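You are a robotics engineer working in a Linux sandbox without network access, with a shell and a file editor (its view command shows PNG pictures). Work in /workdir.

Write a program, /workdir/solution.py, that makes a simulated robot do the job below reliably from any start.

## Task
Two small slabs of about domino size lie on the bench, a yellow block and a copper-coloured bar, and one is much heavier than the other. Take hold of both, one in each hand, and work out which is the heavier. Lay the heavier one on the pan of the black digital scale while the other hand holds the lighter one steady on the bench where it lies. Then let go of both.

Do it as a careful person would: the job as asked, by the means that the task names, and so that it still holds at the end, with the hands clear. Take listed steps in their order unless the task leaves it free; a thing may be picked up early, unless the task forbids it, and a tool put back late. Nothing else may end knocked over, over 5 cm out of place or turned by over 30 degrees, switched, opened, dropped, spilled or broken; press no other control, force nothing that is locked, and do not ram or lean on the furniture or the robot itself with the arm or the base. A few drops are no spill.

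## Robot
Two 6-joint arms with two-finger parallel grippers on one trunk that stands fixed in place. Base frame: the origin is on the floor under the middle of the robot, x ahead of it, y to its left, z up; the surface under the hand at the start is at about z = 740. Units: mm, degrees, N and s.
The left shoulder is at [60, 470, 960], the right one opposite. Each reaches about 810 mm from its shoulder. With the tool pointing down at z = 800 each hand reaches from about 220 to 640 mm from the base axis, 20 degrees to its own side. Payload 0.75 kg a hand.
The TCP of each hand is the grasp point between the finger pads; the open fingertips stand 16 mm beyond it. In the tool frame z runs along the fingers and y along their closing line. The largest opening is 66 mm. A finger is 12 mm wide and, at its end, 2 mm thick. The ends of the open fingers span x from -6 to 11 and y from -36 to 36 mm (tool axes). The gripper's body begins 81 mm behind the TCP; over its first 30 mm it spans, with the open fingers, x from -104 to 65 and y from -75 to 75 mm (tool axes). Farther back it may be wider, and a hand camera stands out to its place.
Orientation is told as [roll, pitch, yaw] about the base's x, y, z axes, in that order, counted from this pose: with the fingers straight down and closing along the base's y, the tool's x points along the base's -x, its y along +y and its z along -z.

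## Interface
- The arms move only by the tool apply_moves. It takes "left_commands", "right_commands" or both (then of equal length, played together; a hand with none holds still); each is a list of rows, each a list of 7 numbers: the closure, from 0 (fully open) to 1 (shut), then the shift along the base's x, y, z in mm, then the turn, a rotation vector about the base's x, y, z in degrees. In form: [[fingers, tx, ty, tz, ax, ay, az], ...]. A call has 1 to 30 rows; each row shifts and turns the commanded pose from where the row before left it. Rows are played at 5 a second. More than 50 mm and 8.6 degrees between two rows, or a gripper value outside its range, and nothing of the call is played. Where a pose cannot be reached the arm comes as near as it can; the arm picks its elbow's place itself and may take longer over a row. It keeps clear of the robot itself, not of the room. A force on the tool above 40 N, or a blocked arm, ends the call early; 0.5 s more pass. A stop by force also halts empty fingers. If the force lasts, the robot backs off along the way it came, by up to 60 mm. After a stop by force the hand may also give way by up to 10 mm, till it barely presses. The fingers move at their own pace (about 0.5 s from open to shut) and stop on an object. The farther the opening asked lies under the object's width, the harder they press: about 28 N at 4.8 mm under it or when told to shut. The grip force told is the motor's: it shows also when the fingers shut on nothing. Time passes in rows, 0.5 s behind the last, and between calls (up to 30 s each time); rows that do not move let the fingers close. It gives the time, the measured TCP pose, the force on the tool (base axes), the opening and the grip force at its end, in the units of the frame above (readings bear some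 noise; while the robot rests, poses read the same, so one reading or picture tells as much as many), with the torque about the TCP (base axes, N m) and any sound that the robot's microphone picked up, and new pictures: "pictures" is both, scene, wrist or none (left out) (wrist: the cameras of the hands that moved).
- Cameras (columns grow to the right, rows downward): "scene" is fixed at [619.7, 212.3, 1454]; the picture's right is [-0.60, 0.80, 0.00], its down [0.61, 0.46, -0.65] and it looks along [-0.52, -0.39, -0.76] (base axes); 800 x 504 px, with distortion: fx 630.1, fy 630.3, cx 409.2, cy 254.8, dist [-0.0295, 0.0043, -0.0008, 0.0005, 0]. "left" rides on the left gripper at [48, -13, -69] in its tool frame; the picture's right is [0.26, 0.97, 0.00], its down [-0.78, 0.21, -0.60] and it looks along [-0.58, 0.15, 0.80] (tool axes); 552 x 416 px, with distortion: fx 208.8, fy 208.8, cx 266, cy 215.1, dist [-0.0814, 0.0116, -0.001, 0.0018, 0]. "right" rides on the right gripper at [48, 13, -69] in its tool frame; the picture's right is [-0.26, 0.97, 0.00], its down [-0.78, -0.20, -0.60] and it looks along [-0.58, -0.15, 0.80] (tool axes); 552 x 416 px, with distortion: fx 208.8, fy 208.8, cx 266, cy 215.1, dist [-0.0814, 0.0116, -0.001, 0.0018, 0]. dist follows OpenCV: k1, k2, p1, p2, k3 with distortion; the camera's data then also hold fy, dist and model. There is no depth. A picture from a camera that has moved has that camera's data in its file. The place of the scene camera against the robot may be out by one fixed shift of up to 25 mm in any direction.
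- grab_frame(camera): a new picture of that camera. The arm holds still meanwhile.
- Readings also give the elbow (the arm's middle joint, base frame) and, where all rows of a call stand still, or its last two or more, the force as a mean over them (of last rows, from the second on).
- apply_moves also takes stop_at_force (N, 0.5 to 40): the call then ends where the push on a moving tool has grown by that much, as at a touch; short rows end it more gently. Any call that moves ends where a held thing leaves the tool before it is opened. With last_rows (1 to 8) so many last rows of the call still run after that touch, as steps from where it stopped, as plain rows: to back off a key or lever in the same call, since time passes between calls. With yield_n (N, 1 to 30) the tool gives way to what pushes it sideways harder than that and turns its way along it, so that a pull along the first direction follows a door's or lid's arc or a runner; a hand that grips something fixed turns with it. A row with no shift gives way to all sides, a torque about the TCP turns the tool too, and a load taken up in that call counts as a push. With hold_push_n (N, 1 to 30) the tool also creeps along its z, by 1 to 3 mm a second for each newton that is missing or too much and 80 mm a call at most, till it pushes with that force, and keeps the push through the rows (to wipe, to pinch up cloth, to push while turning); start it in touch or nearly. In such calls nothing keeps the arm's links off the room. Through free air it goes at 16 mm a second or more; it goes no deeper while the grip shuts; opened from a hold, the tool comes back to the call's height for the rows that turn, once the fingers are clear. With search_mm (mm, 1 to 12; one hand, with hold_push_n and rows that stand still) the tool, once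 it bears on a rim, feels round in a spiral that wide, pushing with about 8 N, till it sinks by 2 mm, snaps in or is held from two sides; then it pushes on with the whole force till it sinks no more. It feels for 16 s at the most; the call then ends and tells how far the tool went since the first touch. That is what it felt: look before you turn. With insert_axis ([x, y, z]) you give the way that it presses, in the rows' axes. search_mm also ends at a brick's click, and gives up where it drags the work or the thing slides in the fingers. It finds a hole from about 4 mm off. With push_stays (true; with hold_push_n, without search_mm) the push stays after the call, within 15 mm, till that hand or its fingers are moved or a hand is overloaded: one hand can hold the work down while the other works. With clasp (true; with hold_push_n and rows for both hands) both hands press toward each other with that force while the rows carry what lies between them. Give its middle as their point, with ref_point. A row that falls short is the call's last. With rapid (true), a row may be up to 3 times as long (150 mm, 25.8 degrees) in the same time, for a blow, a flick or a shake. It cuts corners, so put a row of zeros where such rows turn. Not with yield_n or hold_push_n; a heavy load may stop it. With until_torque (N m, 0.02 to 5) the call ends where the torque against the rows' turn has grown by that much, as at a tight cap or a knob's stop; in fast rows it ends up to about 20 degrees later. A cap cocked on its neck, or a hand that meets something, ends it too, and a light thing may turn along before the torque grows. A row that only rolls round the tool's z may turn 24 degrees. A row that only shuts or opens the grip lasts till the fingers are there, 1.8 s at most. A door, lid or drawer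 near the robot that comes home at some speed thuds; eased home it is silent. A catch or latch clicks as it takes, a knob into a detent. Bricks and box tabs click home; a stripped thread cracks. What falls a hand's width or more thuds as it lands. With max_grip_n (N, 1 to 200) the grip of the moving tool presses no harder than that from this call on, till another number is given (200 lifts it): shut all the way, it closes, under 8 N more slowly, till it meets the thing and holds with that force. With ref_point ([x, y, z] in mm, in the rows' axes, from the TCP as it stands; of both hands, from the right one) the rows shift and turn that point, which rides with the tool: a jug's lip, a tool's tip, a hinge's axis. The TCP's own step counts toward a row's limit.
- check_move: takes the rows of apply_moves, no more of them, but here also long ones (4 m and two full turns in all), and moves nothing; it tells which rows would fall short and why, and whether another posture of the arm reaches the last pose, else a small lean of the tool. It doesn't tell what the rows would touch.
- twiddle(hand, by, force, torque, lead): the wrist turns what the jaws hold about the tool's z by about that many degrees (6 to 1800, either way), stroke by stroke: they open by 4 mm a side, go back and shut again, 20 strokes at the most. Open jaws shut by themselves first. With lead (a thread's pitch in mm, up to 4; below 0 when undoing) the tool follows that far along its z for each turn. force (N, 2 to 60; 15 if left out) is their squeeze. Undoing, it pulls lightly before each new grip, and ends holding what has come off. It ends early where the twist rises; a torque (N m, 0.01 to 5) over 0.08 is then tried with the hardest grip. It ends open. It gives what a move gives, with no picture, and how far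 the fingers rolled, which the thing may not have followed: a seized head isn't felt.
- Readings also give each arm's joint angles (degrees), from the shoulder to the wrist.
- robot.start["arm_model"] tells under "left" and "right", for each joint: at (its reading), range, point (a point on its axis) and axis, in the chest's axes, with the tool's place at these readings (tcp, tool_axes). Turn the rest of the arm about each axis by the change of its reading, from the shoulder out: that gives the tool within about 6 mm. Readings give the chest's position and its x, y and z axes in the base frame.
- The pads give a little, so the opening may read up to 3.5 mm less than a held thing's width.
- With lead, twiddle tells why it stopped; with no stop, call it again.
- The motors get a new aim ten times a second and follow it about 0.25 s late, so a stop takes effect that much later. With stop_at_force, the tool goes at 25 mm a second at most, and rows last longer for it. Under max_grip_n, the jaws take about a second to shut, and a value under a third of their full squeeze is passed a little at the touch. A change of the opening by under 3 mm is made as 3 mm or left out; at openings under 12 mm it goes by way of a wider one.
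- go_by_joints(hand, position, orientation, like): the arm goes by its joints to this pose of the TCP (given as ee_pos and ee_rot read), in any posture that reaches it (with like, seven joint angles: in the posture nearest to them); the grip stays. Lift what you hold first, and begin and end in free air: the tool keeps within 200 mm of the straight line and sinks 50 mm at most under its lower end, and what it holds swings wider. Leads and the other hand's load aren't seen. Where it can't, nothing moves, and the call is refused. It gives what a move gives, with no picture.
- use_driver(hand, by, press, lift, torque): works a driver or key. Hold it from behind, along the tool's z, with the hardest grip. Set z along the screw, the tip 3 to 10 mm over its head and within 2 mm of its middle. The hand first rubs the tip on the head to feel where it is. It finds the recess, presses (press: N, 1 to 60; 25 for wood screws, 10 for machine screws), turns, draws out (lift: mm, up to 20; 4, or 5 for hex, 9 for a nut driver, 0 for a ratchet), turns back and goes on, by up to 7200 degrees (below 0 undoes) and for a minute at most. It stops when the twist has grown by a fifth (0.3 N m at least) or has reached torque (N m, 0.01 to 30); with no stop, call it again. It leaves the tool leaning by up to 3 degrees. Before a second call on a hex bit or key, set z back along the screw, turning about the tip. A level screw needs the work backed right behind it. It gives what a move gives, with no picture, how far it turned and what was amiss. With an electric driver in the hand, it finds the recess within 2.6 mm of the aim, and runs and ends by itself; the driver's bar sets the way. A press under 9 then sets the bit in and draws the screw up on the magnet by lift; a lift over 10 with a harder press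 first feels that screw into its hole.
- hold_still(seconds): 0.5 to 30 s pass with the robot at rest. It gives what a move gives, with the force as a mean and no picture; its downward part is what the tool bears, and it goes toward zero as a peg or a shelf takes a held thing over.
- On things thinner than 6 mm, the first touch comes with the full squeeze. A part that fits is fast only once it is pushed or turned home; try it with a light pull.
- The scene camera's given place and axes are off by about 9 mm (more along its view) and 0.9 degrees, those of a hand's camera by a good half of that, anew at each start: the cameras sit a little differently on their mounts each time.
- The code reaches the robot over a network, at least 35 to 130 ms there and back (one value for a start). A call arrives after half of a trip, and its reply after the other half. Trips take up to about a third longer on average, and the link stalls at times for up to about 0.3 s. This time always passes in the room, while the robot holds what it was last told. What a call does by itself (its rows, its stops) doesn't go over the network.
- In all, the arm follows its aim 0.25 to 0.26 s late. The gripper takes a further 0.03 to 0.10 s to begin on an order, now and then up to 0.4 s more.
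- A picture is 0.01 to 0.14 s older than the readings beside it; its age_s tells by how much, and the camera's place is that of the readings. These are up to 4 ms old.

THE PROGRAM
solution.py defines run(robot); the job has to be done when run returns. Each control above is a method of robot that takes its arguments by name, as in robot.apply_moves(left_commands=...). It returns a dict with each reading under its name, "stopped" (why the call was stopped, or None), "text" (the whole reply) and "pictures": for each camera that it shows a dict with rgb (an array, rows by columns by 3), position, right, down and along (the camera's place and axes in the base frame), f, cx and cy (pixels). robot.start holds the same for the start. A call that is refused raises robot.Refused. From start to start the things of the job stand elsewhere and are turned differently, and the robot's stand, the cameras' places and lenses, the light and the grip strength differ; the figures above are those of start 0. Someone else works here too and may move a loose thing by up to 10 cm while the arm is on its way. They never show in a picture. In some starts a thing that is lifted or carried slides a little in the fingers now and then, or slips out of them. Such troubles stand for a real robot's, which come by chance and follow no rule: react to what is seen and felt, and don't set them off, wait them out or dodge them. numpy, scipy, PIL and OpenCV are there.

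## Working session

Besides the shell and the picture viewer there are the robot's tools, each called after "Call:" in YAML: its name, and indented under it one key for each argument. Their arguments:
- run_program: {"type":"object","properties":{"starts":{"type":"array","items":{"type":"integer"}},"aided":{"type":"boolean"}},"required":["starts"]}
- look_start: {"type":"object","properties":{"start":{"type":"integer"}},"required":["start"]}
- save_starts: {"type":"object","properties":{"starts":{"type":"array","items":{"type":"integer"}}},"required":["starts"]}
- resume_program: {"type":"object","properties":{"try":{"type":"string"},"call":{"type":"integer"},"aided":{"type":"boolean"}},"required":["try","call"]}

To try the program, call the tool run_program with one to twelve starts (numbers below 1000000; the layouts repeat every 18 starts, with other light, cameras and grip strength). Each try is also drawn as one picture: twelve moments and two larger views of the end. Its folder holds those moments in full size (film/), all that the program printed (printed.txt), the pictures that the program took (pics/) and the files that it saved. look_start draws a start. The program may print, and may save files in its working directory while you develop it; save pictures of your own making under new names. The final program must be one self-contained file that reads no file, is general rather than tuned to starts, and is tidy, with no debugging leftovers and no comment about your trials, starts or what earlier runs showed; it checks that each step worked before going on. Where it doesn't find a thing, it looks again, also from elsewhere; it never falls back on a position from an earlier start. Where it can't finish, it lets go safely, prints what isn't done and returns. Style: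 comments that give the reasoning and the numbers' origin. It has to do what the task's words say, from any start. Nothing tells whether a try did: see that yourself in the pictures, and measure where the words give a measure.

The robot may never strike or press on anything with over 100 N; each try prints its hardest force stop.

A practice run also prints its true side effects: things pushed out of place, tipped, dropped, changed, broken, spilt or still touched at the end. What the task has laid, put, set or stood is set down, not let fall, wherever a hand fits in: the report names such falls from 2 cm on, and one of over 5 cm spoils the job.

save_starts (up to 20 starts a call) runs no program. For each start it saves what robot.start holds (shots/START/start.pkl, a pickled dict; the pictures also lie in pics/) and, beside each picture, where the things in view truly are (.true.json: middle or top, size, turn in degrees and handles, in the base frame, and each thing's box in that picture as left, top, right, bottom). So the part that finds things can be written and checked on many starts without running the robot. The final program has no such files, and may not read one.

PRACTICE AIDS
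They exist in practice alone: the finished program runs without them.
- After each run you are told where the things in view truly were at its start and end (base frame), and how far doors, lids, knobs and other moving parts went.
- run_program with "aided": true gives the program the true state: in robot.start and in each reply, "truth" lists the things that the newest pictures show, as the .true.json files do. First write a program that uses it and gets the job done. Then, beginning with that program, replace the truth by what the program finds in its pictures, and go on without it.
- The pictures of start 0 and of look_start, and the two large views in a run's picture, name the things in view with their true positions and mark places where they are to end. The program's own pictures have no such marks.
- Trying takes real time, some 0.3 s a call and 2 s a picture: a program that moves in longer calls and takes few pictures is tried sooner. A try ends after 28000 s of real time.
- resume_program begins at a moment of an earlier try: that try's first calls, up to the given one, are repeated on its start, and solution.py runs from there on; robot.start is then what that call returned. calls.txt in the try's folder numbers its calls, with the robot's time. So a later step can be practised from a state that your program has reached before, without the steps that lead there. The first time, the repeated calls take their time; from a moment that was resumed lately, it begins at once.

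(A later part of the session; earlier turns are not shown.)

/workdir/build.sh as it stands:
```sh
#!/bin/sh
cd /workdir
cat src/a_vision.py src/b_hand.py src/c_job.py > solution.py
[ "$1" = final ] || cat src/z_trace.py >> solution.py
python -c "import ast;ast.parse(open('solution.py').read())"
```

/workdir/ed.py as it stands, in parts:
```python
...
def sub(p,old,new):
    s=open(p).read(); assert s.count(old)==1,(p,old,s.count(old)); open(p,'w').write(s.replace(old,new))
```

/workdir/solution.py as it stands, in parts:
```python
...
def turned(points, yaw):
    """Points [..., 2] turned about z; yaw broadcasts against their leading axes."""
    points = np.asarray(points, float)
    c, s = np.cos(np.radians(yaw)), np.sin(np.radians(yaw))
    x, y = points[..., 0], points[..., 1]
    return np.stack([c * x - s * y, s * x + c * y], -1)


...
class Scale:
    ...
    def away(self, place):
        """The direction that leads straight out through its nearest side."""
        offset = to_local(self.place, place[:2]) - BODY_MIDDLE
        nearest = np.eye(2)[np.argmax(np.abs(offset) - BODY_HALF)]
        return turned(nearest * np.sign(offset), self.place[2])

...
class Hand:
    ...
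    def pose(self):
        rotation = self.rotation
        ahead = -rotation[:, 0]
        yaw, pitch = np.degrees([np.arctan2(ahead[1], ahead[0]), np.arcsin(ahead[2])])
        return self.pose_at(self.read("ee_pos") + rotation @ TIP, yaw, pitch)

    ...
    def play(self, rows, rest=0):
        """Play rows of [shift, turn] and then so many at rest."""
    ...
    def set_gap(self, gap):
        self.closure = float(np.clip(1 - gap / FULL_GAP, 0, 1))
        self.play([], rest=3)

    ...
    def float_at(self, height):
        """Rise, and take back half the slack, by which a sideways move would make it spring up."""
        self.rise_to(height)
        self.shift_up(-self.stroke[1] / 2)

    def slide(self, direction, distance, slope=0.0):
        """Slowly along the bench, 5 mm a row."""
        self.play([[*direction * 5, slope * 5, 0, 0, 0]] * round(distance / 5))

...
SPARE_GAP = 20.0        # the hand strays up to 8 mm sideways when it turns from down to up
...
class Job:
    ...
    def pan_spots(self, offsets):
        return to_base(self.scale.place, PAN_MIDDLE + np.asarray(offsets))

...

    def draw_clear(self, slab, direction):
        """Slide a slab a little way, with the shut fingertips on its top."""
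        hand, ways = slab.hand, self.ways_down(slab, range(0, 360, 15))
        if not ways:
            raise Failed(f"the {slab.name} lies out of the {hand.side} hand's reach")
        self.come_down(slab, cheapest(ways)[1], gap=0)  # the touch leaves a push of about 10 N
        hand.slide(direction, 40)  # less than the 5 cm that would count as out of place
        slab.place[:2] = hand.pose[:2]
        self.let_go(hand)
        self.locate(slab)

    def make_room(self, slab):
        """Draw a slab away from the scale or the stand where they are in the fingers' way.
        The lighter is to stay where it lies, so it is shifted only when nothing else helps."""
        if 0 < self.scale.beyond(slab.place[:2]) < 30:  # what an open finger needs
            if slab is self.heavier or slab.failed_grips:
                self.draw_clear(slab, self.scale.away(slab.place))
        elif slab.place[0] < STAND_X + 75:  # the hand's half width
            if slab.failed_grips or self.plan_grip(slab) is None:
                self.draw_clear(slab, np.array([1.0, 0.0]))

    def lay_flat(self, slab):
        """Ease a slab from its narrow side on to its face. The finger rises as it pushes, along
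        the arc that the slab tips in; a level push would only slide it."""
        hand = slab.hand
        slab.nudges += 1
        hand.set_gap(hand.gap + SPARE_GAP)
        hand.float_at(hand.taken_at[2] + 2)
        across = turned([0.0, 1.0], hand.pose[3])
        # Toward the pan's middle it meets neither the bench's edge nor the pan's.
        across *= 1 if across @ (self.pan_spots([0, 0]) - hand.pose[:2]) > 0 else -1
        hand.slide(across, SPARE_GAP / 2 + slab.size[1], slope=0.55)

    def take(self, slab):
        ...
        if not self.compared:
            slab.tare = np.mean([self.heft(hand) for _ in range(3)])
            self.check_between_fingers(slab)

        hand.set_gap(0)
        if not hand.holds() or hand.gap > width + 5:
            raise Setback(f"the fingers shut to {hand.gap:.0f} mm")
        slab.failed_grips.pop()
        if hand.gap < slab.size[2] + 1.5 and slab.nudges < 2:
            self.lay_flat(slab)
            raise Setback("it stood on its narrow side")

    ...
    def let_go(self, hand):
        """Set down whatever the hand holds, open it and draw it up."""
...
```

```bash
cd /workdir && cat src/a_vision.py
```

```text
"""Heft two small slabs and lay the heavier on the scale while the lighter is held.

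The scene camera gives rough places. Each hand then homes in on its slab with its own camera,
which shares most of that hand's errors, and feels for the height. Both slabs are hefted
against the same lift made empty. Every step is checked, and a slab that has been moved or has
slipped is looked for and taken afresh.

Units are mm, degrees, N and s, in the robot's base frame. A "place" is [x, y, yaw].
"""

import itertools

import cv2
import numpy as np
from scipy.ndimage import map_coordinates
from scipy.spatial.transform import Rotation

# ---------------------------------------------------------------- the things

BENCH_Z = 740.0                   # from the robot's description; each hand feels for it as well
ZONE = ((160, 620), (-500, 500))  # x and y of the bench that the hands can reach
CLOSE_BY = 45.0                   # a thing is seen within this of its last place, or has moved

# Length, width and height, as measured on the things themselves.
BLOCK_SIZE = (39.0, 24.0, 14.5)
BAR_SIZE = (50.0, 14.0, 8.0)

# The scale, measured likewise. It is placed by its display, the one part that stands out against
# the dark bench. In its frame the origin is the display's middle and x runs across the pan.
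SCALE_HEIGHT = 18.0
DISPLAY_SIZE = (26.0, 60.0, 0.0)
PAN_MIDDLE, PAN_HALF = np.array([104.0, 0.0]), np.array([70.0, 73.0])
BODY_MIDDLE, BODY_HALF = np.array([86.0, 0.0]), np.array([110.0, 85.0])
TARE_BUTTON = np.array([0.0, -55.0])

# ----------------------------------------------------------------- the robot

FINGERS_DOWN = [-1, 1, -1]  # the tool's axes against the base's, at roll, pitch and yaw 0
FULL_GAP = 66.0             # the gripper's largest opening
# A fingertip is a wedge. Its corners in the tool frame, with y counted outward from the pad,
# at the very end and 30 mm farther up, as its outline in the hand cameras shows them.
FINGER_END = np.array([[-2.2, 0, 16], [7.7, 0, 16], [7.7, 1.7, 16], [-2.2, 1.7, 16]])
FINGER_UP = np.array([[-13.2, 3.1, -14], [13.4, 0, -14], [13.4, 15.7, -14], [-10.2, 15.7, -14]])
TIP = np.array([2.75, 0.0, 16.0])      # midway between the two finger ends
CAMERA = np.array([48.0, 0.0, -69.0])  # on the tool, but for 13 mm to one side

# Read off the arm model: the shoulder is 470 mm to the side, upper arm and forearm are
# nearly of one length, and the wrist's middle lies 200 mm behind the TCP.
SHOULDER = np.array([60.0, 470.0, 960.0])
LINK = 303.0
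# Balls [x, y, z, radius] in the tool frame that wrap the hand as the robot's description
# spans it: open fingers, their rail, the bracket ahead, the camera behind, and last the wrist.
HAND_BALLS = np.array([[0, -33, 8, 19], [0, 33, 8, 19], [-3, -38, -35, 34], [-3, 38, -35, 34],
                       [0, -48, -96, 32], [0, 48, -96, 32], [-70, 0, -105, 40],
                       [48, 0, -80, 28], [0, 0, -140, 45], [0, 0, -200, 45]], float)
STAND_X, STAND_Z = 170.0, 835.0  # front edge and top of the plate that the arms stand on
NEAREST_X = STAND_X + 25         # the arm keeps even fingers that lean in 15 to 25 mm off it


class Setback(Exception):
    """A step went wrong, but may be tried again."""


class Failed(Exception):
    """The job cannot be finished."""


def wrap(angle, period=360.0):
    return (angle + period / 2) % period - period / 2


def turned(points, yaw):
    """Points [..., 2] turned about z; yaw broadcasts against their leading axes."""
    points = np.asarray(points, float)
    c, s = np.cos(np.radians(yaw)), np.sin(np.radians(yaw))
    x, y = points[..., 0], points[..., 1]
    return np.stack([c * x - s * y, s * x + c * y], -1)


def to_base(place, points):
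    return place[:2] + turned(points, place[2])


def to_local(place, points):
    return turned(np.asarray(points) - place[:2], -place[2])


def apart(first, second):
    """The level distance between two places or poses."""
    return np.linalg.norm(first[:2] - second[:2])


def at_height(points, z):
    return np.concatenate([points, np.broadcast_to(z, points.shape[:-1])[..., None]], -1)


def ramp(value, low, high):
    return np.clip((value - low) / (high - low), 0, 1)


def grid(*axes):
    return np.array(list(itertools.product(*axes)), float)


# -------------------------------------------------------------------- seeing


class View:
    """A picture with its camera's geometry."""

    def __init__(self, picture, shift=0.0):
        self.picture = picture
        self.eye = np.asarray(picture["position"], float) + shift
        self.axes = np.array([picture[key] for key in ("right", "down", "along")], float)
        self.raw = cv2.GaussianBlur(np.asarray(picture["rgb"], np.float32), (0, 0), 0.7)
        self.hidden = np.zeros(self.raw.shape[:2], np.uint8)
        # Most of any picture is grey (bench, robot, floor), which tells the colour cast.
        middling = self.raw[(self.raw.min(2) > 25) & (self.raw.max(2) < 220)]
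        cast = np.median(middling / middling[:, 1:2], 0) if len(middling) else np.ones(3)
        self.red, self.green, self.blue = np.moveaxis(self.raw / cast, 2, 0)

    def pixels(self, points):
        """Columns and rows at which points appear, by OpenCV's lens model."""
        seen = (points - self.eye) @ self.axes.T
        depth = np.maximum(seen[..., 2], 1.0)
        x, y = seen[..., 0] / depth, seen[..., 1] / depth
        k1, k2, p1, p2, k3 = self.picture.get("dist", np.zeros(5))
        r2 = np.minimum(x * x + y * y, 5.0)  # the picture's corners are at 4
        gain = 1 + r2 * (k1 + r2 * (k2 + r2 * k3))
        xy = np.clip(x * y, -5, 5)
        u = x * gain + 2 * p1 * xy + p2 * (r2 + 2 * np.minimum(x * x, 5))
        v = y * gain + 2 * p2 * xy + p1 * (r2 + 2 * np.minimum(y * y, 5))
        f = self.picture["f"]
        return np.stack([self.picture["cx"] + f * u,
                         self.picture["cy"] + self.picture.get("fy", f) * v], -1)

    def hide(self, corners):
        """Leave out of account what lies behind the convex body with these corners."""
        outline = cv2.convexHull(np.int32(np.round(self.pixels(corners))))
        cv2.fillConvexPoly(self.hidden, outline, 1)
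        cv2.polylines(self.hidden, [outline], True, 1, 3)

    def masked(self, image):
        return np.where(self.hidden, np.nan, image).astype(np.float32)

    def sample(self, image, points):
        return read_pixels(image, self.pixels(points))

    def pixel_size(self, point):
        return np.linalg.norm(point - self.eye) / self.picture["f"]

    def yellowness(self):
        # Half or more on the block, a quarter on copper and on knots in the wood.
        return (self.green - self.blue) / (self.green + 25)

    def redness(self):
        # About 0.3 on copper, under 0.1 on the bench, over 0.5 on things that are truly red.
        return (self.red - self.green) / (self.red + 25)

    def yellow(self):
        return ramp(self.yellowness(), 0.16, 0.4) * ramp(self.redness(), 0.5, 0.4)

    def copper(self):
        # Where the bar mirrors a lamp it is white but for a copper-coloured rim.
        tinted = ramp(self.redness(), 0.05, 0.2) * ramp(self.redness(), 0.6, 0.45)
        glare = ramp(self.raw.min(2), 150, 190) * ramp(self.raw[..., 0], 190, 240)
        return np.maximum(tinted, glare) * ramp(self.yellowness(), 0.45, 0.32)

    def brightness(self):
        return np.log(self.green + 15)

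    def lit(self):
        # The display is brighter than the scale's top, and greener even where that shines.
        tint = (2 * self.green - self.red - self.blue) / (2 * self.green + 50)
        return self.brightness() / 0.8 + np.clip(tint, -0.02, 0.1) / 0.12


def read_pixels(image, pixels):
    """The image's values at [..., (column, row)]; NaN outside it."""
    return map_coordinates(image, [pixels[..., 1], pixels[..., 0]], order=1, cval=np.nan)


def climb(score, start, steps, rounds):
    """Maximise score(candidates) on ever finer grids round start."""
    offsets = grid(*[range(-2, 3)] * len(start))
    offsets = offsets[np.argsort(np.abs(offsets).sum(1), kind="stable")]
    best = np.asarray(start, float)
    for k in range(rounds):
        candidates = best + offsets * np.asarray(steps) * 0.55 ** k
        scores = score(candidates)
        best = candidates[np.argmax(scores)]
    return best, scores.max()


def edge_steps(view, image, size, floor, places):
    """How much the image falls across the outline of a box: [place, side, point along it]."""
    length, width, height = size
    normals = np.array([[1, 0], [0, 1], [-1, 0], [0, -1]], float)
    along = np.linspace(-0.8, 0.8, 9)[None, :, None]  # short of the rounded corners
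    rim = (normals[:, None] + along * turned(normals, 90)[:, None]) * [length / 2, width / 2]
    yaws = places[:, 2, None, None]
    rim = places[:, None, None, :2] + turned(rim, yaws)
    normals = turned(normals[:, None], yaws)
    # A side that faces the camera shows down to its foot, the others end at the top edge.
    faces = ((view.eye[:2] - rim) * normals).sum(-1) > 0
    z = np.where(faces, floor, floor + height)
    pixel = view.pixel_size(np.r_[places[0, :2], floor])
    steps = []
    for reach in (max(1.0, 1.2 * pixel), max(2.5, 2.2 * pixel)):
        inside = view.sample(image, at_height(rim - reach * normals, z))
        outside = view.sample(image, at_height(rim + reach * normals, z))
        steps.append(np.clip(inside - outside, -1, 1))
    return np.mean(steps, 0)


def outline_score(view, image, size, floor, places):
    """1 for a sharp outline all round. Hidden stretches count a little against it."""
    steps = edge_steps(view, image, size, floor, places)
    weights = np.sqrt(np.tile([size[1], size[0]], 2))[None, :, None]  # long sides tell more
    counted = np.where(np.isnan(steps), 0.4, 1) * weights
    return (np.nan_to_num(steps) * weights).sum((1, 2)) / counted.sum((1, 2))


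def find_boxes(view, image, size, floor, near=None, radius=0.0, count=5):
    """The likeliest places of a box that is high in the image: [(place, score), ...]."""
    cell, margin = 2.0, 40.0
    spans = ZONE if near is None else [(c - radius, c + radius) for c in near[:2]]
    xs, ys = (np.arange(low - margin, high + margin, cell) for low, high in spans)
    plane = np.stack(np.meshgrid(xs, ys, indexing="ij"), -1)
    top_view = view.sample(image, at_height(plane, floor + 0.7 * size[2]))
    unseen = np.isnan(top_view)
    if unseen.all():
        return []
    top_view[unseen] = np.median(top_view[~unseen])

    # First a rough match, inside against a 7 mm border, on the view from above.
    span = np.arange(-margin, margin + 1, cell)
    patch = np.stack(np.meshgrid(span, span, indexing="ij"), -1)
    yaws = np.arange(0, 180, 15)
    matches = []
    for yaw in yaws:
        beyond = (np.abs(turned(patch, -yaw)) - np.array(size[:2]) / 2).max(-1)
        inside, border = beyond < 0, (beyond > 1) & (beyond < 8)
        matches.append(cv2.filter2D(top_view, -1, inside / inside.sum() - border / border.sum()))
    match = np.max(matches, 0)
    match[unseen] = 0
    if near is not None:
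        match[np.linalg.norm(plane - near[:2], axis=-1) > radius] = 0
    for axis, (low, high) in enumerate(ZONE):
        match[(plane[..., axis] < low) | (plane[..., axis] > high)] = 0

    def score(places):
        return outline_score(view, image, size, floor, places)

    found = []
    for _ in range(count):
        peak = np.unravel_index(np.argmax(match), match.shape)
        if match[peak] < 0.12:
            break
        match[np.linalg.norm(plane - plane[peak], axis=-1) < 30] = 0
        # Then the true outline. Seen from the side, the rough match can mistake the yaw.
        starts = np.r_[plane[peak], 0] + grid(range(-6, 7, 3), range(-6, 7, 3), yaws)
        found.append(climb(score, starts[np.argmax(score(starts))], (2.0, 2.0, 5.0), 6))

    # A poorer match that overlaps a better one is only a part of the same thing.
    found.sort(key=lambda item: -item[1])
    return [item for k, item in enumerate(found)
            if all(apart(item[0], better) > 0.75 * max(size) for better, _ in found[:k])]


def border(size, distance, count=48):
    """Points round a rectangle, this far outside it."""
    rays = turned([1.0, 0.0], np.linspace(0, 360, count, endpoint=False))
    return rays / np.abs(rays).max(1, keepdims=True) * (np.array(size[:2]) / 2 + distance)


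def mean_seen(values):
    seen = ~np.isnan(values)
    return values[seen].mean() if seen.any() else 0.0


class Slab:
    """One of the two slabs, and what is known of it."""

    def __init__(self, name, size, colour):
        self.name, self.size, self.colour = name, size, colour
        self.place, self.floor = None, BENCH_Z
        self.hand = None
        self.tare, self.weights = None, []
        self.failed_grips = []  # the planned poses of the grips that did not come off where it lies
        self.nudges = 0

    def aim(self):
        """The place for the fingertips: its middle or, close by the stand, its outer part."""
        outward, most = turned([1.0, 0.0], wrap(self.place[2], 180)), self.size[0] / 2 - 8
        if outward[0] < 0.5:  # it lies along the stand
            outward, most = np.array([1.0, 0.0]), self.size[1] / 2 - 1
        needed = (NEAREST_X - self.place[0]) / outward[0]
        return self.place + np.r_[outward * np.clip(needed, 0, most), 0]

    def find(self, view, near=None, radius=0.0):
        # Glare or a finger can spoil half the outline; that is let pass only at a known place.
        least = 0.35 if near is not None and radius <= CLOSE_BY else 0.55
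        image = view.masked(self.colour(view))
        for place, score in find_boxes(view, image, self.size, self.floor, near, radius):
            if score > least and self.is_genuine(view, place):
                return place
        return None

    def is_genuine(self, view, place):
        """A slab has a warm rim, unlike a white label, and lies on grey, unlike a print."""
        def round_it(image, distance, height=self.size[2]):
            points = to_base(place, border(self.size, distance))
            return view.sample(view.masked(image), at_height(points, self.floor + height))

        warmth = (view.red - view.blue) / (view.red + 25)
        rim = np.max([round_it(warmth, inset) for inset in (-3, -1.5, 0)], 0)
        # Seen from low down, the slab itself covers a part of either ring, but not the same.
        gaudy = ramp(np.hypot(view.redness(), view.yellowness()), 0.3, 0.45)
        ground = np.minimum(round_it(gaudy, 18), round_it(gaudy, 18, height=0))
        return mean_seen(rim) > 0.06 and mean_seen(ground) < 0.1


class Scale:
    """The scale. Its place is that of the display, with the yaw pointing to the pan."""

    name = "scale"
    floor = BENCH_Z + SCALE_HEIGHT

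    def __init__(self):
        self.place = None

    def find(self, view, near=None, radius=0.0):
        image = view.masked(view.lit())
        for place, score in find_boxes(view, image, DISPLAY_SIZE, self.floor, near, radius):
            place[2] = wrap(place[2], 180)  # a scale stands with its display toward its user
            if score > 0.6 and self.is_genuine(view, place):
                return place
        return None

    def is_genuine(self, view, place):
        """The display is pale, with the marked button on one side and plain black elsewhere."""
        def mean_of(image, points):
            points = at_height(to_base(place, points), self.floor)
            return mean_seen(view.sample(view.masked(image), points))

        light = view.brightness()
        blur = 4 / view.pixel_size(np.r_[place[:2], self.floor])  # the mark's strokes: 4 mm
        detail = np.abs(light - cv2.GaussianBlur(light, (0, 0), blur))
        patch = grid(range(-10, 11, 2), range(-10, 11, 2))
        start_of_pan = grid(range(30, 51, 4), range(-60, 61, 4))
        face = border(DISPLAY_SIZE, -4)
        return (mean_of(detail, TARE_BUTTON + patch) > 0.06
                and mean_of(detail, -TARE_BUTTON + patch) < 0.04
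                and mean_of(detail, start_of_pan) < 0.06
                and mean_of(view.yellowness(), face) < 0.12
                and mean_of(view.redness(), face) < 0.05)

    def beyond(self, points, middle=BODY_MIDDLE, half=BODY_HALF):
        """How far points lie outside its body (or its pan); below 0 when inside."""
        return (np.abs(to_local(self.place, points) - middle) - half).max(-1)

    def away(self, place):
        """The direction that leads straight out through its nearest side."""
        offset = to_local(self.place, place[:2]) - BODY_MIDDLE
        nearest = np.eye(2)[np.argmax(np.abs(offset) - BODY_HALF)]
        return turned(nearest * np.sign(offset), self.place[2])

    def floor_under(self, point, reach=0.0):
        """The highest surface within reach of the point."""
        return self.floor if self.beyond(point[:2]) < reach else BENCH_Z


def finger_corners(gap, side, length=1.0):
    """One finger's wedge in the tool frame: four corners at its end, four farther up."""
    corners = np.vstack([FINGER_END, FINGER_END + (FINGER_UP - FINGER_END) * length])
    return (corners + [0, gap / 2, 0]) * [1, side, 1]


def mount_error(shots):
    """How far a hand's camera sits from its stated place, in the tool frame.

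    The error can be as large as a slab is wide. The fingers are in every picture, dark on a
    lighter ground, so the shift is the one that lays their known outline on the seen one.
    Each shot is (view, TCP, orientation, gap).
    """
    outlines = []
    for (view, tcp, rotation, gap), side in itertools.product(shots, (-1, 1)):
        corners = finger_corners(gap, side)
        middle = view.pixels(tcp + rotation @ corners.mean(0))
        for first, last, count in ((4, 0, 10), (0, 1, 3), (2, 6, 14)):  # edges of the silhouette
            shares = (np.arange(count)[:, None] + 0.5) / count
            points = corners[first] + (corners[last] - corners[first]) * shares
            ends = view.pixels(tcp + corners[[first, last]] @ rotation.T)
            normal = turned(ends[1] - ends[0], 90) / np.linalg.norm(ends[1] - ends[0])
            normal *= np.sign(normal @ (ends.mean(0) - middle))
            outlines.append((view, view.brightness(), tcp + points @ rotation.T, rotation, normal))

    def fit(shifts, reach):
        total = 0
        for view, light, points, rotation, normal in outlines:
            pixels = view.pixels(points - (shifts @ rotation.T)[:, None])
            outside = read_pixels(light, pixels + reach * normal)
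            inside = read_pixels(light, pixels - reach * normal)
            total = total + np.tanh(np.nan_to_num(outside - inside) / 0.5).sum(1)
        return total

    shifts = grid(*[np.arange(-18, 19, 1.5)] * 3)
    rough = shifts[np.argmax(fit(shifts, 4) + fit(shifts, 2))]
    return climb(lambda shifts: fit(shifts, 1.5), rough, (1.0, 1.0, 1.0), 4)[0]
```

```bash
cd /workdir && cat src/z_narrow.py src/z_trace.py && ls runs | tail -12 && cat runs/020_start352/printed.txt && grep -n "lay_flat" runs/020_start352/trace.txt | head -60
```

```text
# ---- development test: stand the bar on its narrow side first (not part of the final program)
_find=Job.find_things
def _narrow(self):
    _find(self)
    slab=self.bar; hand=slab.hand
    self.measure_scale(hand)
    for _ in range(3):
        try:
            self.locate(slab)
            poses=[hand.pose_at([*slab.place[:2],740],slab.place[2]+t,40) for t in(90,270)]
            pose=min(poses,key=lambda p:self.cost_of_way(hand,p+[0,0,100,0,0],p)+self.cost_of_way(hand,p,p-[0,0,0,0,72]))
            self.come_down(slab,pose,66)
            hand.rise_to(hand.height+3); hand.set_gap(0); hand.rise_to(hand.height+45)
            p=hand.pose; p[4]=-32; hand.go(p); p[2]-=25; hand.go(p,pace=10); self.let_go(hand); print('TEST stood up'); break
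        except Setback as e: print('TEST',e); self.let_go(hand)
    self.park(hand)
Job.find_things=_narrow
def _stop(self):
    self.persist(lambda s:None,self.bar); print('TEST gap',self.bar.hand.gap); raise Failed('test over')
Job.take_both=_stop


# ---- development trace (not part of the final program)
import pickle as _pk, traceback as _tb
_LOG=[]; _TXT=[]
def _f(x):
    if isinstance(x,(Hand,)): return x.side[0].upper()
    if isinstance(x,(Slab,Scale)): return x.name.split()[-1]
    if isinstance(x,View): return 'v'
    if isinstance(x,np.ndarray): return str(np.round(x,1).tolist())
    if isinstance(x,(float,np.floating)): return '%.2f'%x
    if isinstance(x,(tuple,list)): return '('+','.join(map(_f,x))+')'
    if isinstance(x,Job): return ''
    return str(x)[:40]
class _Proxy:
    def __init__(s,r): s._r=r; s.start=r.start; s.Refused=r.Refused; s.n=0; s.t=0
    def __getattr__(s,k):
        def call(**kw):
            rep=getattr(s._r,k)(**kw); s.n+=1; s.t=rep.get('time_s',s.t)
            _LOG.append((k,kw,{a:b for a,b in rep.items() if a not in('text','pictures')},{c:{a:b for a,b in p.items() if a!='rgb'} for c,p in rep.get('pictures',{}).items()}))
            if k=='apply_moves':
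                for h in('left','right'):
                    if h+'_commands' in kw:
                        c=np.array(kw[h+'_commands']); R=Rotation.from_euler('xyz',rep[h+'_ee_rot'],degrees=True).as_matrix()*[-1,1,-1]
                        _TXT.append('      #%d t%.1f %s n%d g%.2f d%s -> tip%s rot%s F%s gap%.1f %s'%(s.n,s.t,h[0],len(c),c[0,0],_f(c[:,1:].sum(0)),_f(rep[h+'_ee_pos']+R@TIP),rep[h+'_ee_rot'],rep[h+'_contact_force'],rep[h+'_finger_gap'],rep['stopped'] or ''))
            else: _TXT.append('      #%d t%.1f %s %s'%(s.n,s.t,k,kw))
            return rep
        return call
def _wrap(cls,name):
    fn=getattr(cls,name)
    def w(*a,**k):
        r=fn(*a,**k); _TXT.append('  %s(%s) = %s'%(name,','.join(map(_f,a)),_f(r))); return r
    setattr(cls,name,w)
for _c,_ns in((Slab,['find']),(Scale,['find']),(Hand,['go','sink_to','ease_off']),(Job,['plan_grip','heft','take','lay','search','release','follow_scale','draw_clear','lay_flat'])):
    for _n in _ns: _wrap(_c,_n)
_print=print
def print(*a): _TXT.append('PRINT '+' '.join(map(str,a))); _print(*a)
_run=run
def run(robot):
    p=_Proxy(robot)
    try: _run(p)
    except Exception: print(_tb.format_exc())
    finally:
        _print('calls',p.n,'t',p.t)
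        open('trace.txt','w').write('\n'.join(_TXT)); _pk.dump(_LOG,open('calls.pkl','wb'))
019_start342
019_start343
019_start352
019_start356
019_start361
019_start370
020_start352
020_start364
020_start366
020_start373
020_start375
020_start377
TEST stood up
copper bar: it stood on its narrow side
copper bar: it stood on its narrow side
TEST gap 6.8
test over
not done: take hold of both slabs; tell which is heavier; lay the heavier on the scale; let go of the lighter
calls 341 t 349.6
219:  lay_flat(,bar) = None
340:  lay_flat(,bar) = None
```

```bash
cd /workdir && sed -n 200,235p runs/020_start352/trace.txt | cut -c1-200; echo ...; sed -n 325,352p runs/020_start352/trace.txt | cut -c1-200; ls runs/020_start352 runs/020_start352/pics | head -80
```

```text
      #143 t144.7 r n1 g0.48 d[0.0, 0.0, -1.6, 0.0, 0.0, 0.0] -> tip[419.5, -281.2, 750.3] rot[0.2, -9.9, 22.4] F[0.1, -0.2, 6.3] gap33.9 
      #144 t145.5 r n1 g0.48 d[0.0, 0.0, -1.6, 0.0, 0.0, 0.0] -> tip[419.1, -281.3, 748.4] rot[0.2, -9.8, 22.4] F[-0.4, -0.4, 7.3] gap33.9 
      #145 t146.3 r n1 g0.48 d[0.0, 0.0, -1.6, 0.0, 0.0, 0.0] -> tip[419.4, -281.3, 747.1] rot[0.2, -9.9, 22.4] F[-0.1, 0.1, 6.1] gap33.9 
      #146 t147.1 r n1 g0.48 d[0.0, 0.0, -1.6, 0.0, 0.0, 0.0] -> tip[419.1, -281.4, 745.2] rot[0.2, -9.8, 22.4] F[-1.4, -0.9, 5.3] gap33.9 
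      #147 t148.0 r n1 g0.48 d[0.0, 0.0, -1.6, 0.0, 0.0, 0.0] -> tip[419.0, -281.6, 743.5] rot[0.2, -9.8, 22.4] F[-2.6, -0.6, 7.2] gap33.9 
  sink_to(R,743.47) = (False,8.00)
  heft(,R) = -9.77
      #148 t148.0 grab_frame {'camera': 'right'}
  find(bar,v,[423.6, -278.7, 24.6],45.00) = [416.9, -276.1, 25.9]
      #149 t149.8 r n3 g1.00 d[0.0, 0.0, 0.0, 0.0, 0.0, 0.0] -> tip[419.1, -281.8, 743.3] rot[0.4, -9.8, 22.4] F[-4.7, -1.6, 5.4] gap6.8 
      #150 t152.1 r n3 g0.59 d[0.0, 0.0, 0.0, 0.0, 0.0, 0.0] -> tip[419.1, -281.8, 743.3] rot[0.4, -9.8, 22.4] F[1.4, 1.0, 0.0] gap26.8 
      #151 t152.9 r n1 g0.59 d[0.0, 0.0, 3.0, 0.0, 0.0, 0.0] -> tip[419.1, -282.4, 743.1] rot[0.2, -9.7, 22.4] F[-1.8, -2.7, -0.1] gap26.8 
      #152 t153.7 r n1 g0.59 d[0.0, 0.0, 3.0, 0.0, 0.0, 0.0] -> tip[418.2, -282.6, 743.1] rot[0.2, -9.5, 22.4] F[2.7, 1.2, -2.3] gap26.8 
      #153 t154.5 r n1 g0.59 d[0.0, 0.0, 3.0, 0.0, 0.0, 0.0] -> tip[416.1, -283.7, 742.9] rot[0.1, -8.9, 22.4] F[-0.1, -0.7, -5.3] gap26.8 
      #154 t155.4 r n1 g0.59 d[0.0, 0.0, 3.0, 0.0, 0.0, 0.0] -> tip[414.9, -284.4, 742.7] rot[0.1, -8.5, 22.4] F[5.2, 1.7, -8.9] gap26.8 
      #155 t156.2 r n1 g0.59 d[0.0, 0.0, 3.0, 0.0, 0.0, 0.0] -> tip[414.3, -284.5, 743.3] rot[0.1, -8.3, 22.4] F[4.5, 3.3, -11.0] gap26.8 
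      #156 t157.0 r n1 g0.59 d[0.0, 0.0, 3.0, 0.0, 0.0, 0.0] -> tip[413.8, -284.8, 746.6] rot[0.0, -8.2, 22.4] F[4.4, 2.4, -10.4] gap26.8 
      #157 t157.8 r n1 g0.59 d[0.0, 0.0, -7.3, 0.0, 0.0, 0.0] -> tip[416.4, -283.5, 747.4] rot[0.1, -8.9, 22.4] F[2.9, 1.7, -0.4] gap26.8 
      #158 t159.5 r n5 g0.59 d[-9.5, 23.1, 13.8, 0.0, 0.0, 0.0] -> tip[403.1, -265.0, 751.3] rot[-0.1, -7.8, 22.5] F[-1.0, -1.8, -9.8] gap26.8 
  lay_flat(,bar) = None
PRINT copper bar: it stood on its narrow side
  ease_off(R,0.50) = None
      #159 t160.5 r n2 g0.59 d[0.0, 0.0, 30.0, 0.0, 0.0, 0.0] -> tip[404.2, -264.2, 781.4] rot[-0.2, -7.9, 22.4] F[-0.9, -1.2, -9.1] gap26.8 
  release(,R) = None
      #160 t161.9 r n4 g0.59 d[0.0, 0.0, 100.0, 0.0, 0.0, 0.0] -> tip[407.7, -261.3, 881.5] rot[-0.3, -8.0, 22.5] F[0.8, 0.9, -8.4] gap26.8 
      #161 t163.3 r n3 g0.00 d[0.0, 0.0, 0.0, 0.0, 0.0, 0.0] -> tip[407.8, -261.1, 883.1] rot[-0.3, -8.0, 22.5] F[5.8, 3.9, -6.2] gap66.0 
      #162 t165.6 r n8 g0.00 d[-114.1, 202.1, 34.8, 5.5, -5.8, 37.9] -> tip[298.9, -59.0, 929.2] rot[0.3, -17.5, 59.9] F[-7.4, -12.7, -3.1] gap66.0 
  go(R,[295.0, -57.2, 918.0, 60.4, 16.0]) = None
      #163 t165.6 grab_frame {'camera': 'right'}
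  find(scale,v,[307.0, -36.0, -1.5],170) = [310.5, -37.4, -1.5]
  search(,scale,R) = True
      #164 t167.1 r n3 g0.00 d[13.4, 24.6, -81.2, 0.0, 0.0, 0.0] -> tip[310.6, -35.1, 848.8] rot[0.3, -16.9, 60.0] F[-7.2, -11.5, 2.2] gap66.0 
  go(R,[312.3, -34.3, 848.0, 59.9, 16.0]) = None
      #165 t167.1 grab_frame {'camera': 'right'}
  find(scale,v,[310.5, -37.4, -1.5],45.00) = [306.7, -35.8, -1.5]
      #166 t168.3 r n2 g0.00 d[0.0, 0.0, 29.2, 0.0, 0.0, 0.0] -> tip[309.1, -36.2, 857.2] rot[0.3, -15.2, 60.1] F[0.2, 0.0, -9.7] gap66.0 
...
      #231 t235.9 r n1 g0.48 d[0.0, 0.0, -1.3, 0.0, 0.0, 0.0] -> tip[416.0, -275.0, 743.0] rot[-0.5, -9.7, 14.3] F[-2.2, -1.0, 5.9] gap33.9 
  sink_to(R,743.17) = (False,7.70)
  heft(,R) = -10.05
      #232 t235.9 grab_frame {'camera': 'right'}
  find(bar,v,[418.1, -267.2, 15.7],45.00) = [419.1, -266.6, 14.7]
      #233 t237.6 r n3 g1.00 d[0.0, 0.0, 0.0, 0.0, 0.0, 0.0] -> tip[416.0, -275.1, 742.7] rot[-0.4, -9.6, 14.3] F[-8.0, -3.8, 5.2] gap6.8 
      #234 t239.8 r n3 g0.59 d[0.0, 0.0, 0.0, 0.0, 0.0, 0.0] -> tip[415.9, -275.0, 742.7] rot[-0.4, -9.6, 14.3] F[2.3, 1.5, 0.3] gap26.8 
      #235 t240.7 r n1 g0.59 d[0.0, 0.0, 3.0, 0.0, 0.0, 0.0] -> tip[416.2, -275.5, 742.7] rot[-0.5, -9.7, 14.3] F[-2.2, -2.1, 1.9] gap26.8 
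      #236 t241.5 r n1 g0.59 d[0.0, 0.0, 3.0, 0.0, 0.0, 0.0] -> tip[415.1, -276.4, 742.5] rot[-0.6, -9.4, 14.3] F[0.6, 0.5, -2.7] gap26.8 
      #237 t242.3 r n1 g0.59 d[0.0, 0.0, 3.0, 0.0, 0.0, 0.0] -> tip[413.4, -277.0, 742.2] rot[-0.8, -8.9, 14.4] F[1.1, 0.8, -5.2] gap26.8 
      #238 t243.1 r n1 g0.59 d[0.0, 0.0, 3.0, 0.0, 0.0, 0.0] -> tip[411.9, -277.9, 742.1] rot[-1.0, -8.5, 14.4] F[1.1, 1.5, -6.9] gap26.8 
      #239 t244.0 r n1 g0.59 d[0.0, 0.0, 3.1, 0.0, 0.0, 0.0] -> tip[411.3, -278.2, 742.9] rot[-1.0, -8.3, 14.3] F[6.0, 4.0, -10.3] gap26.8 
      #240 t244.8 r n1 g0.59 d[0.0, 0.0, 3.0, 0.0, 0.0, 0.0] -> tip[411.0, -278.3, 746.6] rot[-1.0, -8.2, 14.4] F[6.2, 3.9, -9.8] gap26.8 
      #241 t245.6 r n1 g0.59 d[0.0, 0.0, -7.8, 0.0, 0.0, 0.0] -> tip[413.4, -276.7, 747.2] rot[-0.8, -8.9, 14.4] F[0.8, 0.5, 0.2] gap26.8 
      #242 t247.3 r n5 g0.59 d[-6.2, 24.2, 13.8, 0.0, 0.0, 0.0] -> tip[404.7, -255.9, 751.9] rot[-1.1, -8.1, 14.3] F[-2.3, -2.4, -8.8] gap26.8 
  lay_flat(,bar) = None
PRINT copper bar: it stood on its narrow side
  ease_off(R,0.50) = None
      #243 t248.3 r n2 g0.59 d[0.0, 0.0, 30.0, 0.0, 0.0, 0.0] -> tip[404.0, -256.0, 779.8] rot[-1.3, -7.9, 14.2] F[-1.3, -1.9, -9.2] gap26.8 
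      #244 t249.1 r n1 g0.59 d[0.0, 0.0, 3.0, 0.0, 0.0, 0.0] -> tip[404.0, -256.3, 783.2] rot[-1.3, -7.9, 14.2] F[-1.0, -0.9, -11.0] gap26.8 
  release(,R) = None
      #245 t250.6 r n4 g0.59 d[0.0, 0.0, 100.0, 0.0, 0.0, 0.0] -> tip[407.3, -253.1, 882.6] rot[-1.3, -7.9, 14.3] F[0.9, 0.3, -9.2] gap26.8 
      #246 t252.0 r n3 g0.00 d[0.0, 0.0, 0.0, 0.0, 0.0, 0.0] -> tip[407.4, -253.1, 883.6] rot[-1.3, -7.9, 14.3] F[1.2, 0.5, -8.8] gap66.0 
      #247 t254.3 r n8 g0.00 d[-114.0, 194.1, 34.3, 6.0, -5.9, 46.3] -> tip[299.6, -57.0, 931.2] rot[0.8, -17.8, 60.1] F[-7.9, -13.2, -2.9] gap66.0 
  go(R,[294.7, -57.0, 918.0, 60.4, 16.0]) = None
      #248 t254.3 grab_frame {'camera': 'right'}
  find(scale,v,[306.7, -35.8, -1.5],170) = [309.3, -37.8, 0.0]
  search(,scale,R) = True
runs/020_start352:
calls.pkl
calls.txt
film
film.png
pics
printed.txt
solution.py
trace.txt

runs/020_start352/pics:
000_left.json
000_left.png
000_right.json
000_right.png
000_scene.json
000_scene.png
006_left.json
006_left.png
009_right.json
009_right.png
010_scene.json
010_scene.png
012_right.json
012_right.png
014_right.json
014_right.png
020_right.json
020_right.png
023_right.json
023_right.png
025_right.json
025_right.png
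027_right.json
027_right.png
094_right.json
094_right.png
096_right.json
096_right.png
102_right.json
102_right.png
103_scene.json
103_scene.png
105_right.json
105_right.png
106_scene.json
106_scene.png
108_right.json
108_right.png
110_right.json
110_right.png
113_right.json
113_right.png
144_right.json
144_right.png
169_right.json
169_right.png
186_right.json
186_right.png
188_right.json
188_right.png
194_right.json
194_right.png
195_scene.json
195_scene.png
197_right.json
197_right.png
199_right.json
199_right.png
200_scene.json
200_scene.png
202_right.json
202_right.png
204_right.json
204_right.png
206_right.json
206_right.png
236_right.json
236_right.png
260_right.json
```

```bash
cd /workdir && cp -r src src_bak_020 && cat ed.py && python - <<'E'
from ed import *
sub(C,'''    def draw_clear(self, slab, direction):
        """Slide a slab a little way, with the shut fingertips on its top."""''','''    def draw(self, slab, direction, distance=40):
        """Draw a slab along, by less than the 5 cm that would count as out of place, with the
        shut fingertips on its top."""''')
sub(C,'''        hand.slide(direction, 40)  # less than the 5 cm that would count as out of place
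''','''        hand.slide(direction, distance)
''')
sub(C,'self.draw_clear(slab, self.scale.away(slab.place))','self.draw(slab, self.scale.away(slab.place))')
sub(C,'self.draw_clear(slab, np.array([1.0, 0.0]))','self.draw(slab, np.array([1.0, 0.0]))')
sub(C,'''        """Ease a slab from its narrow side on to its face. The finger rises as it pushes, along
        the arc that the slab tips in; a level push would only slide it."""
        hand = slab.hand
        slab.nudges += 1
        hand.set_gap(hand.gap + SPARE_GAP)
        hand.float_at(hand.taken_at[2] + 2)
        across = turned([0.0, 1.0], hand.pose[3])
        # Toward the pan's middle it meets neither the bench's edge nor the pan's.
        across *= 1 if across @ (self.pan_spots([0, 0]) - hand.pose[:2]) > 0 else -1
        hand.slide(across, SPARE_GAP / 2 + slab.size[1], slope=0.55)
''','''        """Roll a slab from its narrow side on to its face. Pushed from the side it would only
        slide, so it is drawn crosswise by its top."""
        slab.rolls += 1
        self.let_go(slab.hand)
        across = turned([0.0, 1.0], slab.place[2])
        # Toward the pan's middle it meets neither the bench's edge nor the pan's.
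        across *= 1 if across @ (self.pan_spots([0, 0]) - slab.place[:2]) > 0 else -1
        self.draw(slab, across, slab.size[1] + 10)  # the joints' slack takes up to 10 mm
''')
sub(C,'slab.nudges < 2','slab.rolls < 2')
sub(A,'        self.nudges = 0\n','        self.rolls = 0          # how often it was found on its narrow side and rolled over\n')
sub(B,'''    def slide(self, direction, distance, slope=0.0):
        """Slowly along the bench, 5 mm a row."""
        self.play([[*direction * 5, slope * 5, 0, 0, 0]] * round(distance / 5))''','''    def slide(self, direction, distance):
        """Slowly along the bench, 5 mm a row."""
        self.play([[*direction * 5, 0, 0, 0, 0]] * round(distance / 5))''')
E
sed -i "s/'draw_clear'/'draw'/" src/z_trace.py; grep -n draw_clear src/*.py; ./build.sh && cat src/z_narrow.py >> solution.py && awk 'length>100' src/[abc]_*.py
```

```text
A,B,C='src/a_vision.py','src/b_hand.py','src/c_job.py'
def sub(p,old,new):
    s=open(p).read(); assert s.count(old)==1,(p,old,s.count(old)); open(p,'w').write(s.replace(old,new))
```

Call:
run_program:
  starts: [352,370,388,334]

```text
start 352: the program ran to its end; ended at 467 s after 470 calls; force stops 0; side effects: none; picture: runs/021_start352/film.png
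truly, at the start (base frame, mm): beeswax block middle [297.0, 134.0, 747.0], turned 16.0 degrees; copper ingot middle [407.0, -282.0, 744.0], turned 29.0 degrees; kitchen scale pan top [408.0, -35.0, 758.0], turned -90.0 degrees; kitchen scale middle [390.0, -35.0, 749.0], turned -90.0 degrees; lid middle [588.0, -393.0, 1053.0], turned 90.0 degrees; kitchen scale tare button middle [304.0, -90.0, 759.0], slid to -0.0 (shut 0.0, open 2.0); water bottle middle [588.0, -393.0, 899.0], turned 90.0 degrees; red and yellow snack bag middle [663.0, -31.0, 753.0]; long plastic wrapper middle [605.0, -213.0, 743.0], its own corners [[644.0, -363.0, 746.0], [588.0, -60.0, 740.0], [563.0, -64.0, 742.0], [619.0, -366.0, 740.0]], 100% lying open; brass filigree ornament middle [647.0, -190.0, 749.0], turned 82.0 degrees; striped tissue pack middle [743.0, 41.0, 768.0]; flat file middle [678.0, -336.0, 748.0], turned 90.0 degrees; desk lamp middle [609.0, 455.0, 968.0], turned 90.0 degrees; steel parts cup middle [720.0, 285.0, 758.0], turned 90.0 degrees; borax bag middle [729.0, -176.0, 745.0]; black pin vice middle [670.0, -429.0, 752.0], turned 90.0 degrees
truly, at the end (base frame, mm): beeswax block middle [297.0, 134.0, 747.0], turned 16.0 degrees; copper ingot middle [358.0, -185.0, 747.0], turned 27.0 degrees; kitchen scale pan top [408.0, -35.0, 758.0], turned -90.0 degrees; lid middle [588.0, -393.0, 1053.0], turned 90.0 degrees; water bottle middle [588.0, -393.0, 899.0], turned 90.0 degrees; desk lamp middle [609.0, 455.0, 968.0], turned 90.0 degrees; kitchen scale tare button middle [304.0, -90.0, 759.0], slid to -0.0 (shut 0.0, open 2.0); desk lamp switch middle [537.0, 502.0, 762.0], slid to -0.0 (shut 0.0, open 2.0); kitchen scale middle [390.0, -35.0, 749.0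], turned -90.0 degrees; long plastic wrapper middle [605.0, -213.0, 743.0], its own corners [[644.0, -363.0, 746.0], [588.0, -60.0, 740.0], [563.0, -64.0, 742.0], [619.0, -366.0, 740.0]], 100% lying open
truly, parts that move: kitchen scale tare button slides from 0 (shut) to 2 (open) mm: -0 at the start, -0 to -0 on the way, -0 at the end; desk lamp switch slides from 0 (shut) to 2 (open) mm: -0 at the start, -0 to -0 on the way, -0 at the end; soldering tweezers leaf turns from 0 (shut) to 2 (open) degrees: -0 at the start, -0 to -0 on the way, -0 at the end
TEST the right hand lost what it held
TEST stood up
copper bar: it stood on its narrow side
copper bar: it stood on its narrow side
TEST gap 6.8
test over
not done: take hold of both slabs; tell which is heavier; lay the heavier on the scale; let go of the lighter
calls 470 t 467.4

start 370: the program ran to its end; ended at 424 s after 433 calls; force stops 0; side effects: none; picture: runs/021_start370/film.png
truly, at the start (base frame, mm): beeswax block middle [297.0, 134.0, 747.0], turned 16.0 degrees; copper ingot middle [407.0, -282.0, 744.0], turned 29.0 degrees; kitchen scale pan top [408.0, -35.0, 758.0], turned -90.0 degrees; lid middle [588.0, -393.0, 1053.0], turned 90.0 degrees; water bottle middle [588.0, -393.0, 899.0], turned 90.0 degrees; kitchen scale middle [390.0, -35.0, 749.0], turned -90.0 degrees; kitchen scale tare button middle [304.0, -90.0, 759.0], slid to -0.0 (shut 0.0, open 2.0); long plastic wrapper middle [605.0, -213.0, 743.0], its own corners [[644.0, -363.0, 746.0], [588.0, -60.0, 740.0], [563.0, -64.0, 742.0], [619.0, -366.0, 740.0]], 100% lying open; flat file middle [678.0, -336.0, 748.0], turned 90.0 degrees; brass filigree ornament middle [647.0, -190.0, 749.0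], turned 82.0 degrees; part stripped red wire middle [744.0, -386.0, 742.0], turned 90.0 degrees; borax bag middle [729.0, -176.0, 745.0]; brass rod middle [798.0, -321.0, 741.0], turned 90.0 degrees; red and yellow snack bag middle [663.0, -31.0, 753.0]; dapping punch middle [816.0, -281.0, 750.0], turned 90.0 degrees
truly, at the end (base frame, mm): beeswax block middle [297.0, 134.0, 747.0], turned 16.0 degrees; copper ingot middle [384.0, -231.0, 747.0], turned 23.0 degrees; kitchen scale pan top [408.0, -35.0, 758.0], turned -90.0 degrees; lid middle [588.0, -393.0, 1053.0], turned 90.0 degrees; water bottle middle [588.0, -393.0, 899.0], turned 90.0 degrees; desk lamp middle [609.0, 455.0, 968.0], turned 90.0 degrees; kitchen scale tare button middle [304.0, -90.0, 759.0], slid to -0.0 (shut 0.0, open 2.0); desk lamp switch middle [537.0, 502.0, 762.0], slid to -0.0 (shut 0.0, open 2.0); kitchen scale middle [390.0, -35.0, 749.0], turned -90.0 degrees; long plastic wrapper middle [605.0, -213.0, 743.0], its own corners [[644.0, -363.0, 746.0], [588.0, -60.0, 740.0], [563.0, -64.0, 742.0], [619.0, -366.0, 740.0]], 100% lying open
truly, parts that move: kitchen scale tare button slides from 0 (shut) to 2 (open) mm: -0 at the start, -0 to -0 on the way, -0 at the end; desk lamp switch slides from 0 (shut) to 2 (open) mm: -0 at the start, -0 to -0 on the way, -0 at the end; soldering tweezers leaf turns from 0 (shut) to 2 (open) degrees: -0 at the start, -0 to -0 on the way, -0 at the end
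TEST stood up
copper bar: it stood on its narrow side
copper bar: it stood on its narrow side
TEST gap 7.0
test over
not done: take hold of both slabs; tell which is heavier; lay the heavier on the scale; let go of the lighter
calls 433 t 423.5

start 388: the program ran to its end; ended at 174 s after 186 calls; force stops 0; side effects: none; picture: runs/021_start388/film.png
truly, at the start (base frame, mm): beeswax block middle [297.0, 134.0, 747.0], turned 16.0 degrees; copper ingot middle [407.0, -282.0, 744.0], turned 29.0 degrees; kitchen scale pan top [408.0, -35.0, 758.0], turned -90.0 degrees; kitchen scale middle [390.0, -35.0, 749.0], turned -90.0 degrees; kitchen scale tare button middle [304.0, -90.0, 759.0], slid to -0.0 (shut 0.0, open 2.0); lid middle [588.0, -393.0, 1053.0], turned 90.0 degrees; water bottle middle [588.0, -393.0, 899.0], turned 90.0 degrees; long plastic wrapper middle [605.0, -213.0, 743.0], its own corners [[644.0, -363.0, 746.0], [588.0, -60.0, 740.0], [563.0, -64.0, 742.0], [619.0, -366.0, 740.0]], 100% lying open; red and yellow snack bag middle [663.0, -31.0, 753.0]; brass filigree ornament middle [647.0, -190.0, 749.0], turned 82.0 degrees; desk lamp middle [609.0, 455.0, 968.0], turned 90.0 degrees; flat file middle [678.0, -336.0, 748.0], turned 90.0 degrees
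truly, at the end (base frame, mm): beeswax block middle [297.0, 134.0, 747.0], turned 16.0 degrees; copper ingot middle [345.0, -193.0, 744.0], turned 10.0 degrees; kitchen scale pan top [408.0, -35.0, 758.0], turned -90.0 degrees; lid middle [588.0, -393.0, 1053.0], turned 90.0 degrees; desk lamp middle [609.0, 455.0, 968.0], turned 90.0 degrees; water bottle middle [588.0, -393.0, 899.0], turned 90.0 degrees; kitchen scale tare button middle [304.0, -90.0, 759.0], slid to -0.0 (shut 0.0, open 2.0); desk lamp switch middle [537.0, 502.0, 762.0], slid to -0.0 (shut 0.0, open 2.0); kitchen scale middle [390.0, -35.0, 749.0], turned -90.0 degrees; long plastic wrapper middle [605.0, -213.0, 743.0], its own corners [[644.0, -363.0, 746.0], [588.0, -60.0, 740.0], [563.0, -64.0, 742.0], [619.0, -366.0, 740.0]], 100% lying open
truly, parts that move: kitchen scale tare button slides from 0 (shut) to 2 (open) mm: -0 at the start, -0 to -0 on the way, -0 at the end; desk lamp switch slides from 0 (shut) to 2 (open) mm: -0 at the start, -0 to -0 on the way, -0 at the end
TEST it is no longer seen where it lay
TEST stood up
TEST gap 13.2
test over
not done: take hold of both slabs; tell which is heavier; lay the heavier on the scale; let go of the lighter
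calls 186 t 173.7

start 334: the program ran to its end; ended at 418 s after 456 calls; force stops 0; side effects: none; picture: runs/021_start334/film.png
truly, at the start (base frame, mm): beeswax block middle [297.0, 134.0, 747.0], turned 16.0 degrees; copper ingot middle [407.0, -282.0, 744.0], turned 29.0 degrees; kitchen scale pan top [408.0, -35.0, 758.0], turned -90.0 degrees; kitchen scale middle [390.0, -35.0, 749.0], turned -90.0 degrees; lid middle [588.0, -393.0, 1053.0], turned 90.0 degrees; kitchen scale tare button middle [304.0, -90.0, 759.0], slid to -0.0 (shut 0.0, open 2.0); water bottle middle [588.0, -393.0, 899.0], turned 90.0 degrees; red and yellow snack bag middle [663.0, -31.0, 753.0]; long plastic wrapper middle [605.0, -213.0, 743.0], its own corners [[644.0, -363.0, 746.0], [588.0, -60.0, 740.0], [563.0, -64.0, 742.0], [619.0, -366.0, 740.0]], 100% lying open; striped tissue pack middle [743.0, 41.0, 768.0]; brass filigree ornament middle [647.0, -190.0, 749.0], turned 82.0 degrees; flat file middle [678.0, -336.0, 748.0], turned 90.0 degrees; steel parts cup middle [720.0, 285.0, 758.0], turned 90.0 degrees; desk lamp middle [609.0, 455.0, 968.0], turned 90.0 degrees; crumpled tissue middle [749.0, -111.0, 745.0], its own corners [[770.0, -172.0, 740.0], [810.0, -108.0, 750.0], [731.0, -51.0, 742.0], [686.0, -109.0, 740.0]], 92% lying open; black pin vice middle [670.0, -429.0, 752.0], turned 90.0 degrees
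truly, at the end (base frame, mm): beeswax block middle [297.0, 134.0, 747.0], turned 16.0 degrees; copper ingot middle [392.0, -234.0, 747.0], turned 26.0 degrees; kitchen scale pan top [408.0, -35.0, 758.0], turned -90.0 degrees; lid middle [588.0, -393.0, 1053.0], turned 90.0 degrees; water bottle middle [588.0, -393.0, 899.0], turned 90.0 degrees; desk lamp middle [609.0, 455.0, 968.0], turned 90.0 degrees; kitchen scale tare button middle [304.0, -90.0, 759.0], slid to -0.0 (shut 0.0, open 2.0); desk lamp switch middle [537.0, 502.0, 762.0], slid to -0.0 (shut 0.0, open 2.0); kitchen scale middle [390.0, -35.0, 749.0], turned -90.0 degrees; long plastic wrapper middle [605.0, -213.0, 743.0], its own corners [[644.0, -363.0, 746.0], [588.0, -60.0, 740.0], [563.0, -64.0, 742.0], [619.0, -366.0, 740.0]], 100% lying open
truly, parts that move: kitchen scale tare button slides from 0 (shut) to 2 (open) mm: -0 at the start, -0 to -0 on the way, -0 at the end; desk lamp switch slides from 0 (shut) to 2 (open) mm: -0 at the start, -0 to -0 on the way, -0 at the end; soldering tweezers leaf turns from 0 (shut) to 2 (open) degrees: -0 at the start, -0 to -0 on the way, -0 at the end
TEST stood up
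copper bar: it stood on its narrow side
copper bar: it stood on its narrow side
TEST gap 7.0
test over
not done: take hold of both slabs; tell which is heavier; lay the heavier on the scale; let go of the lighter
calls 456 t 417.8
```

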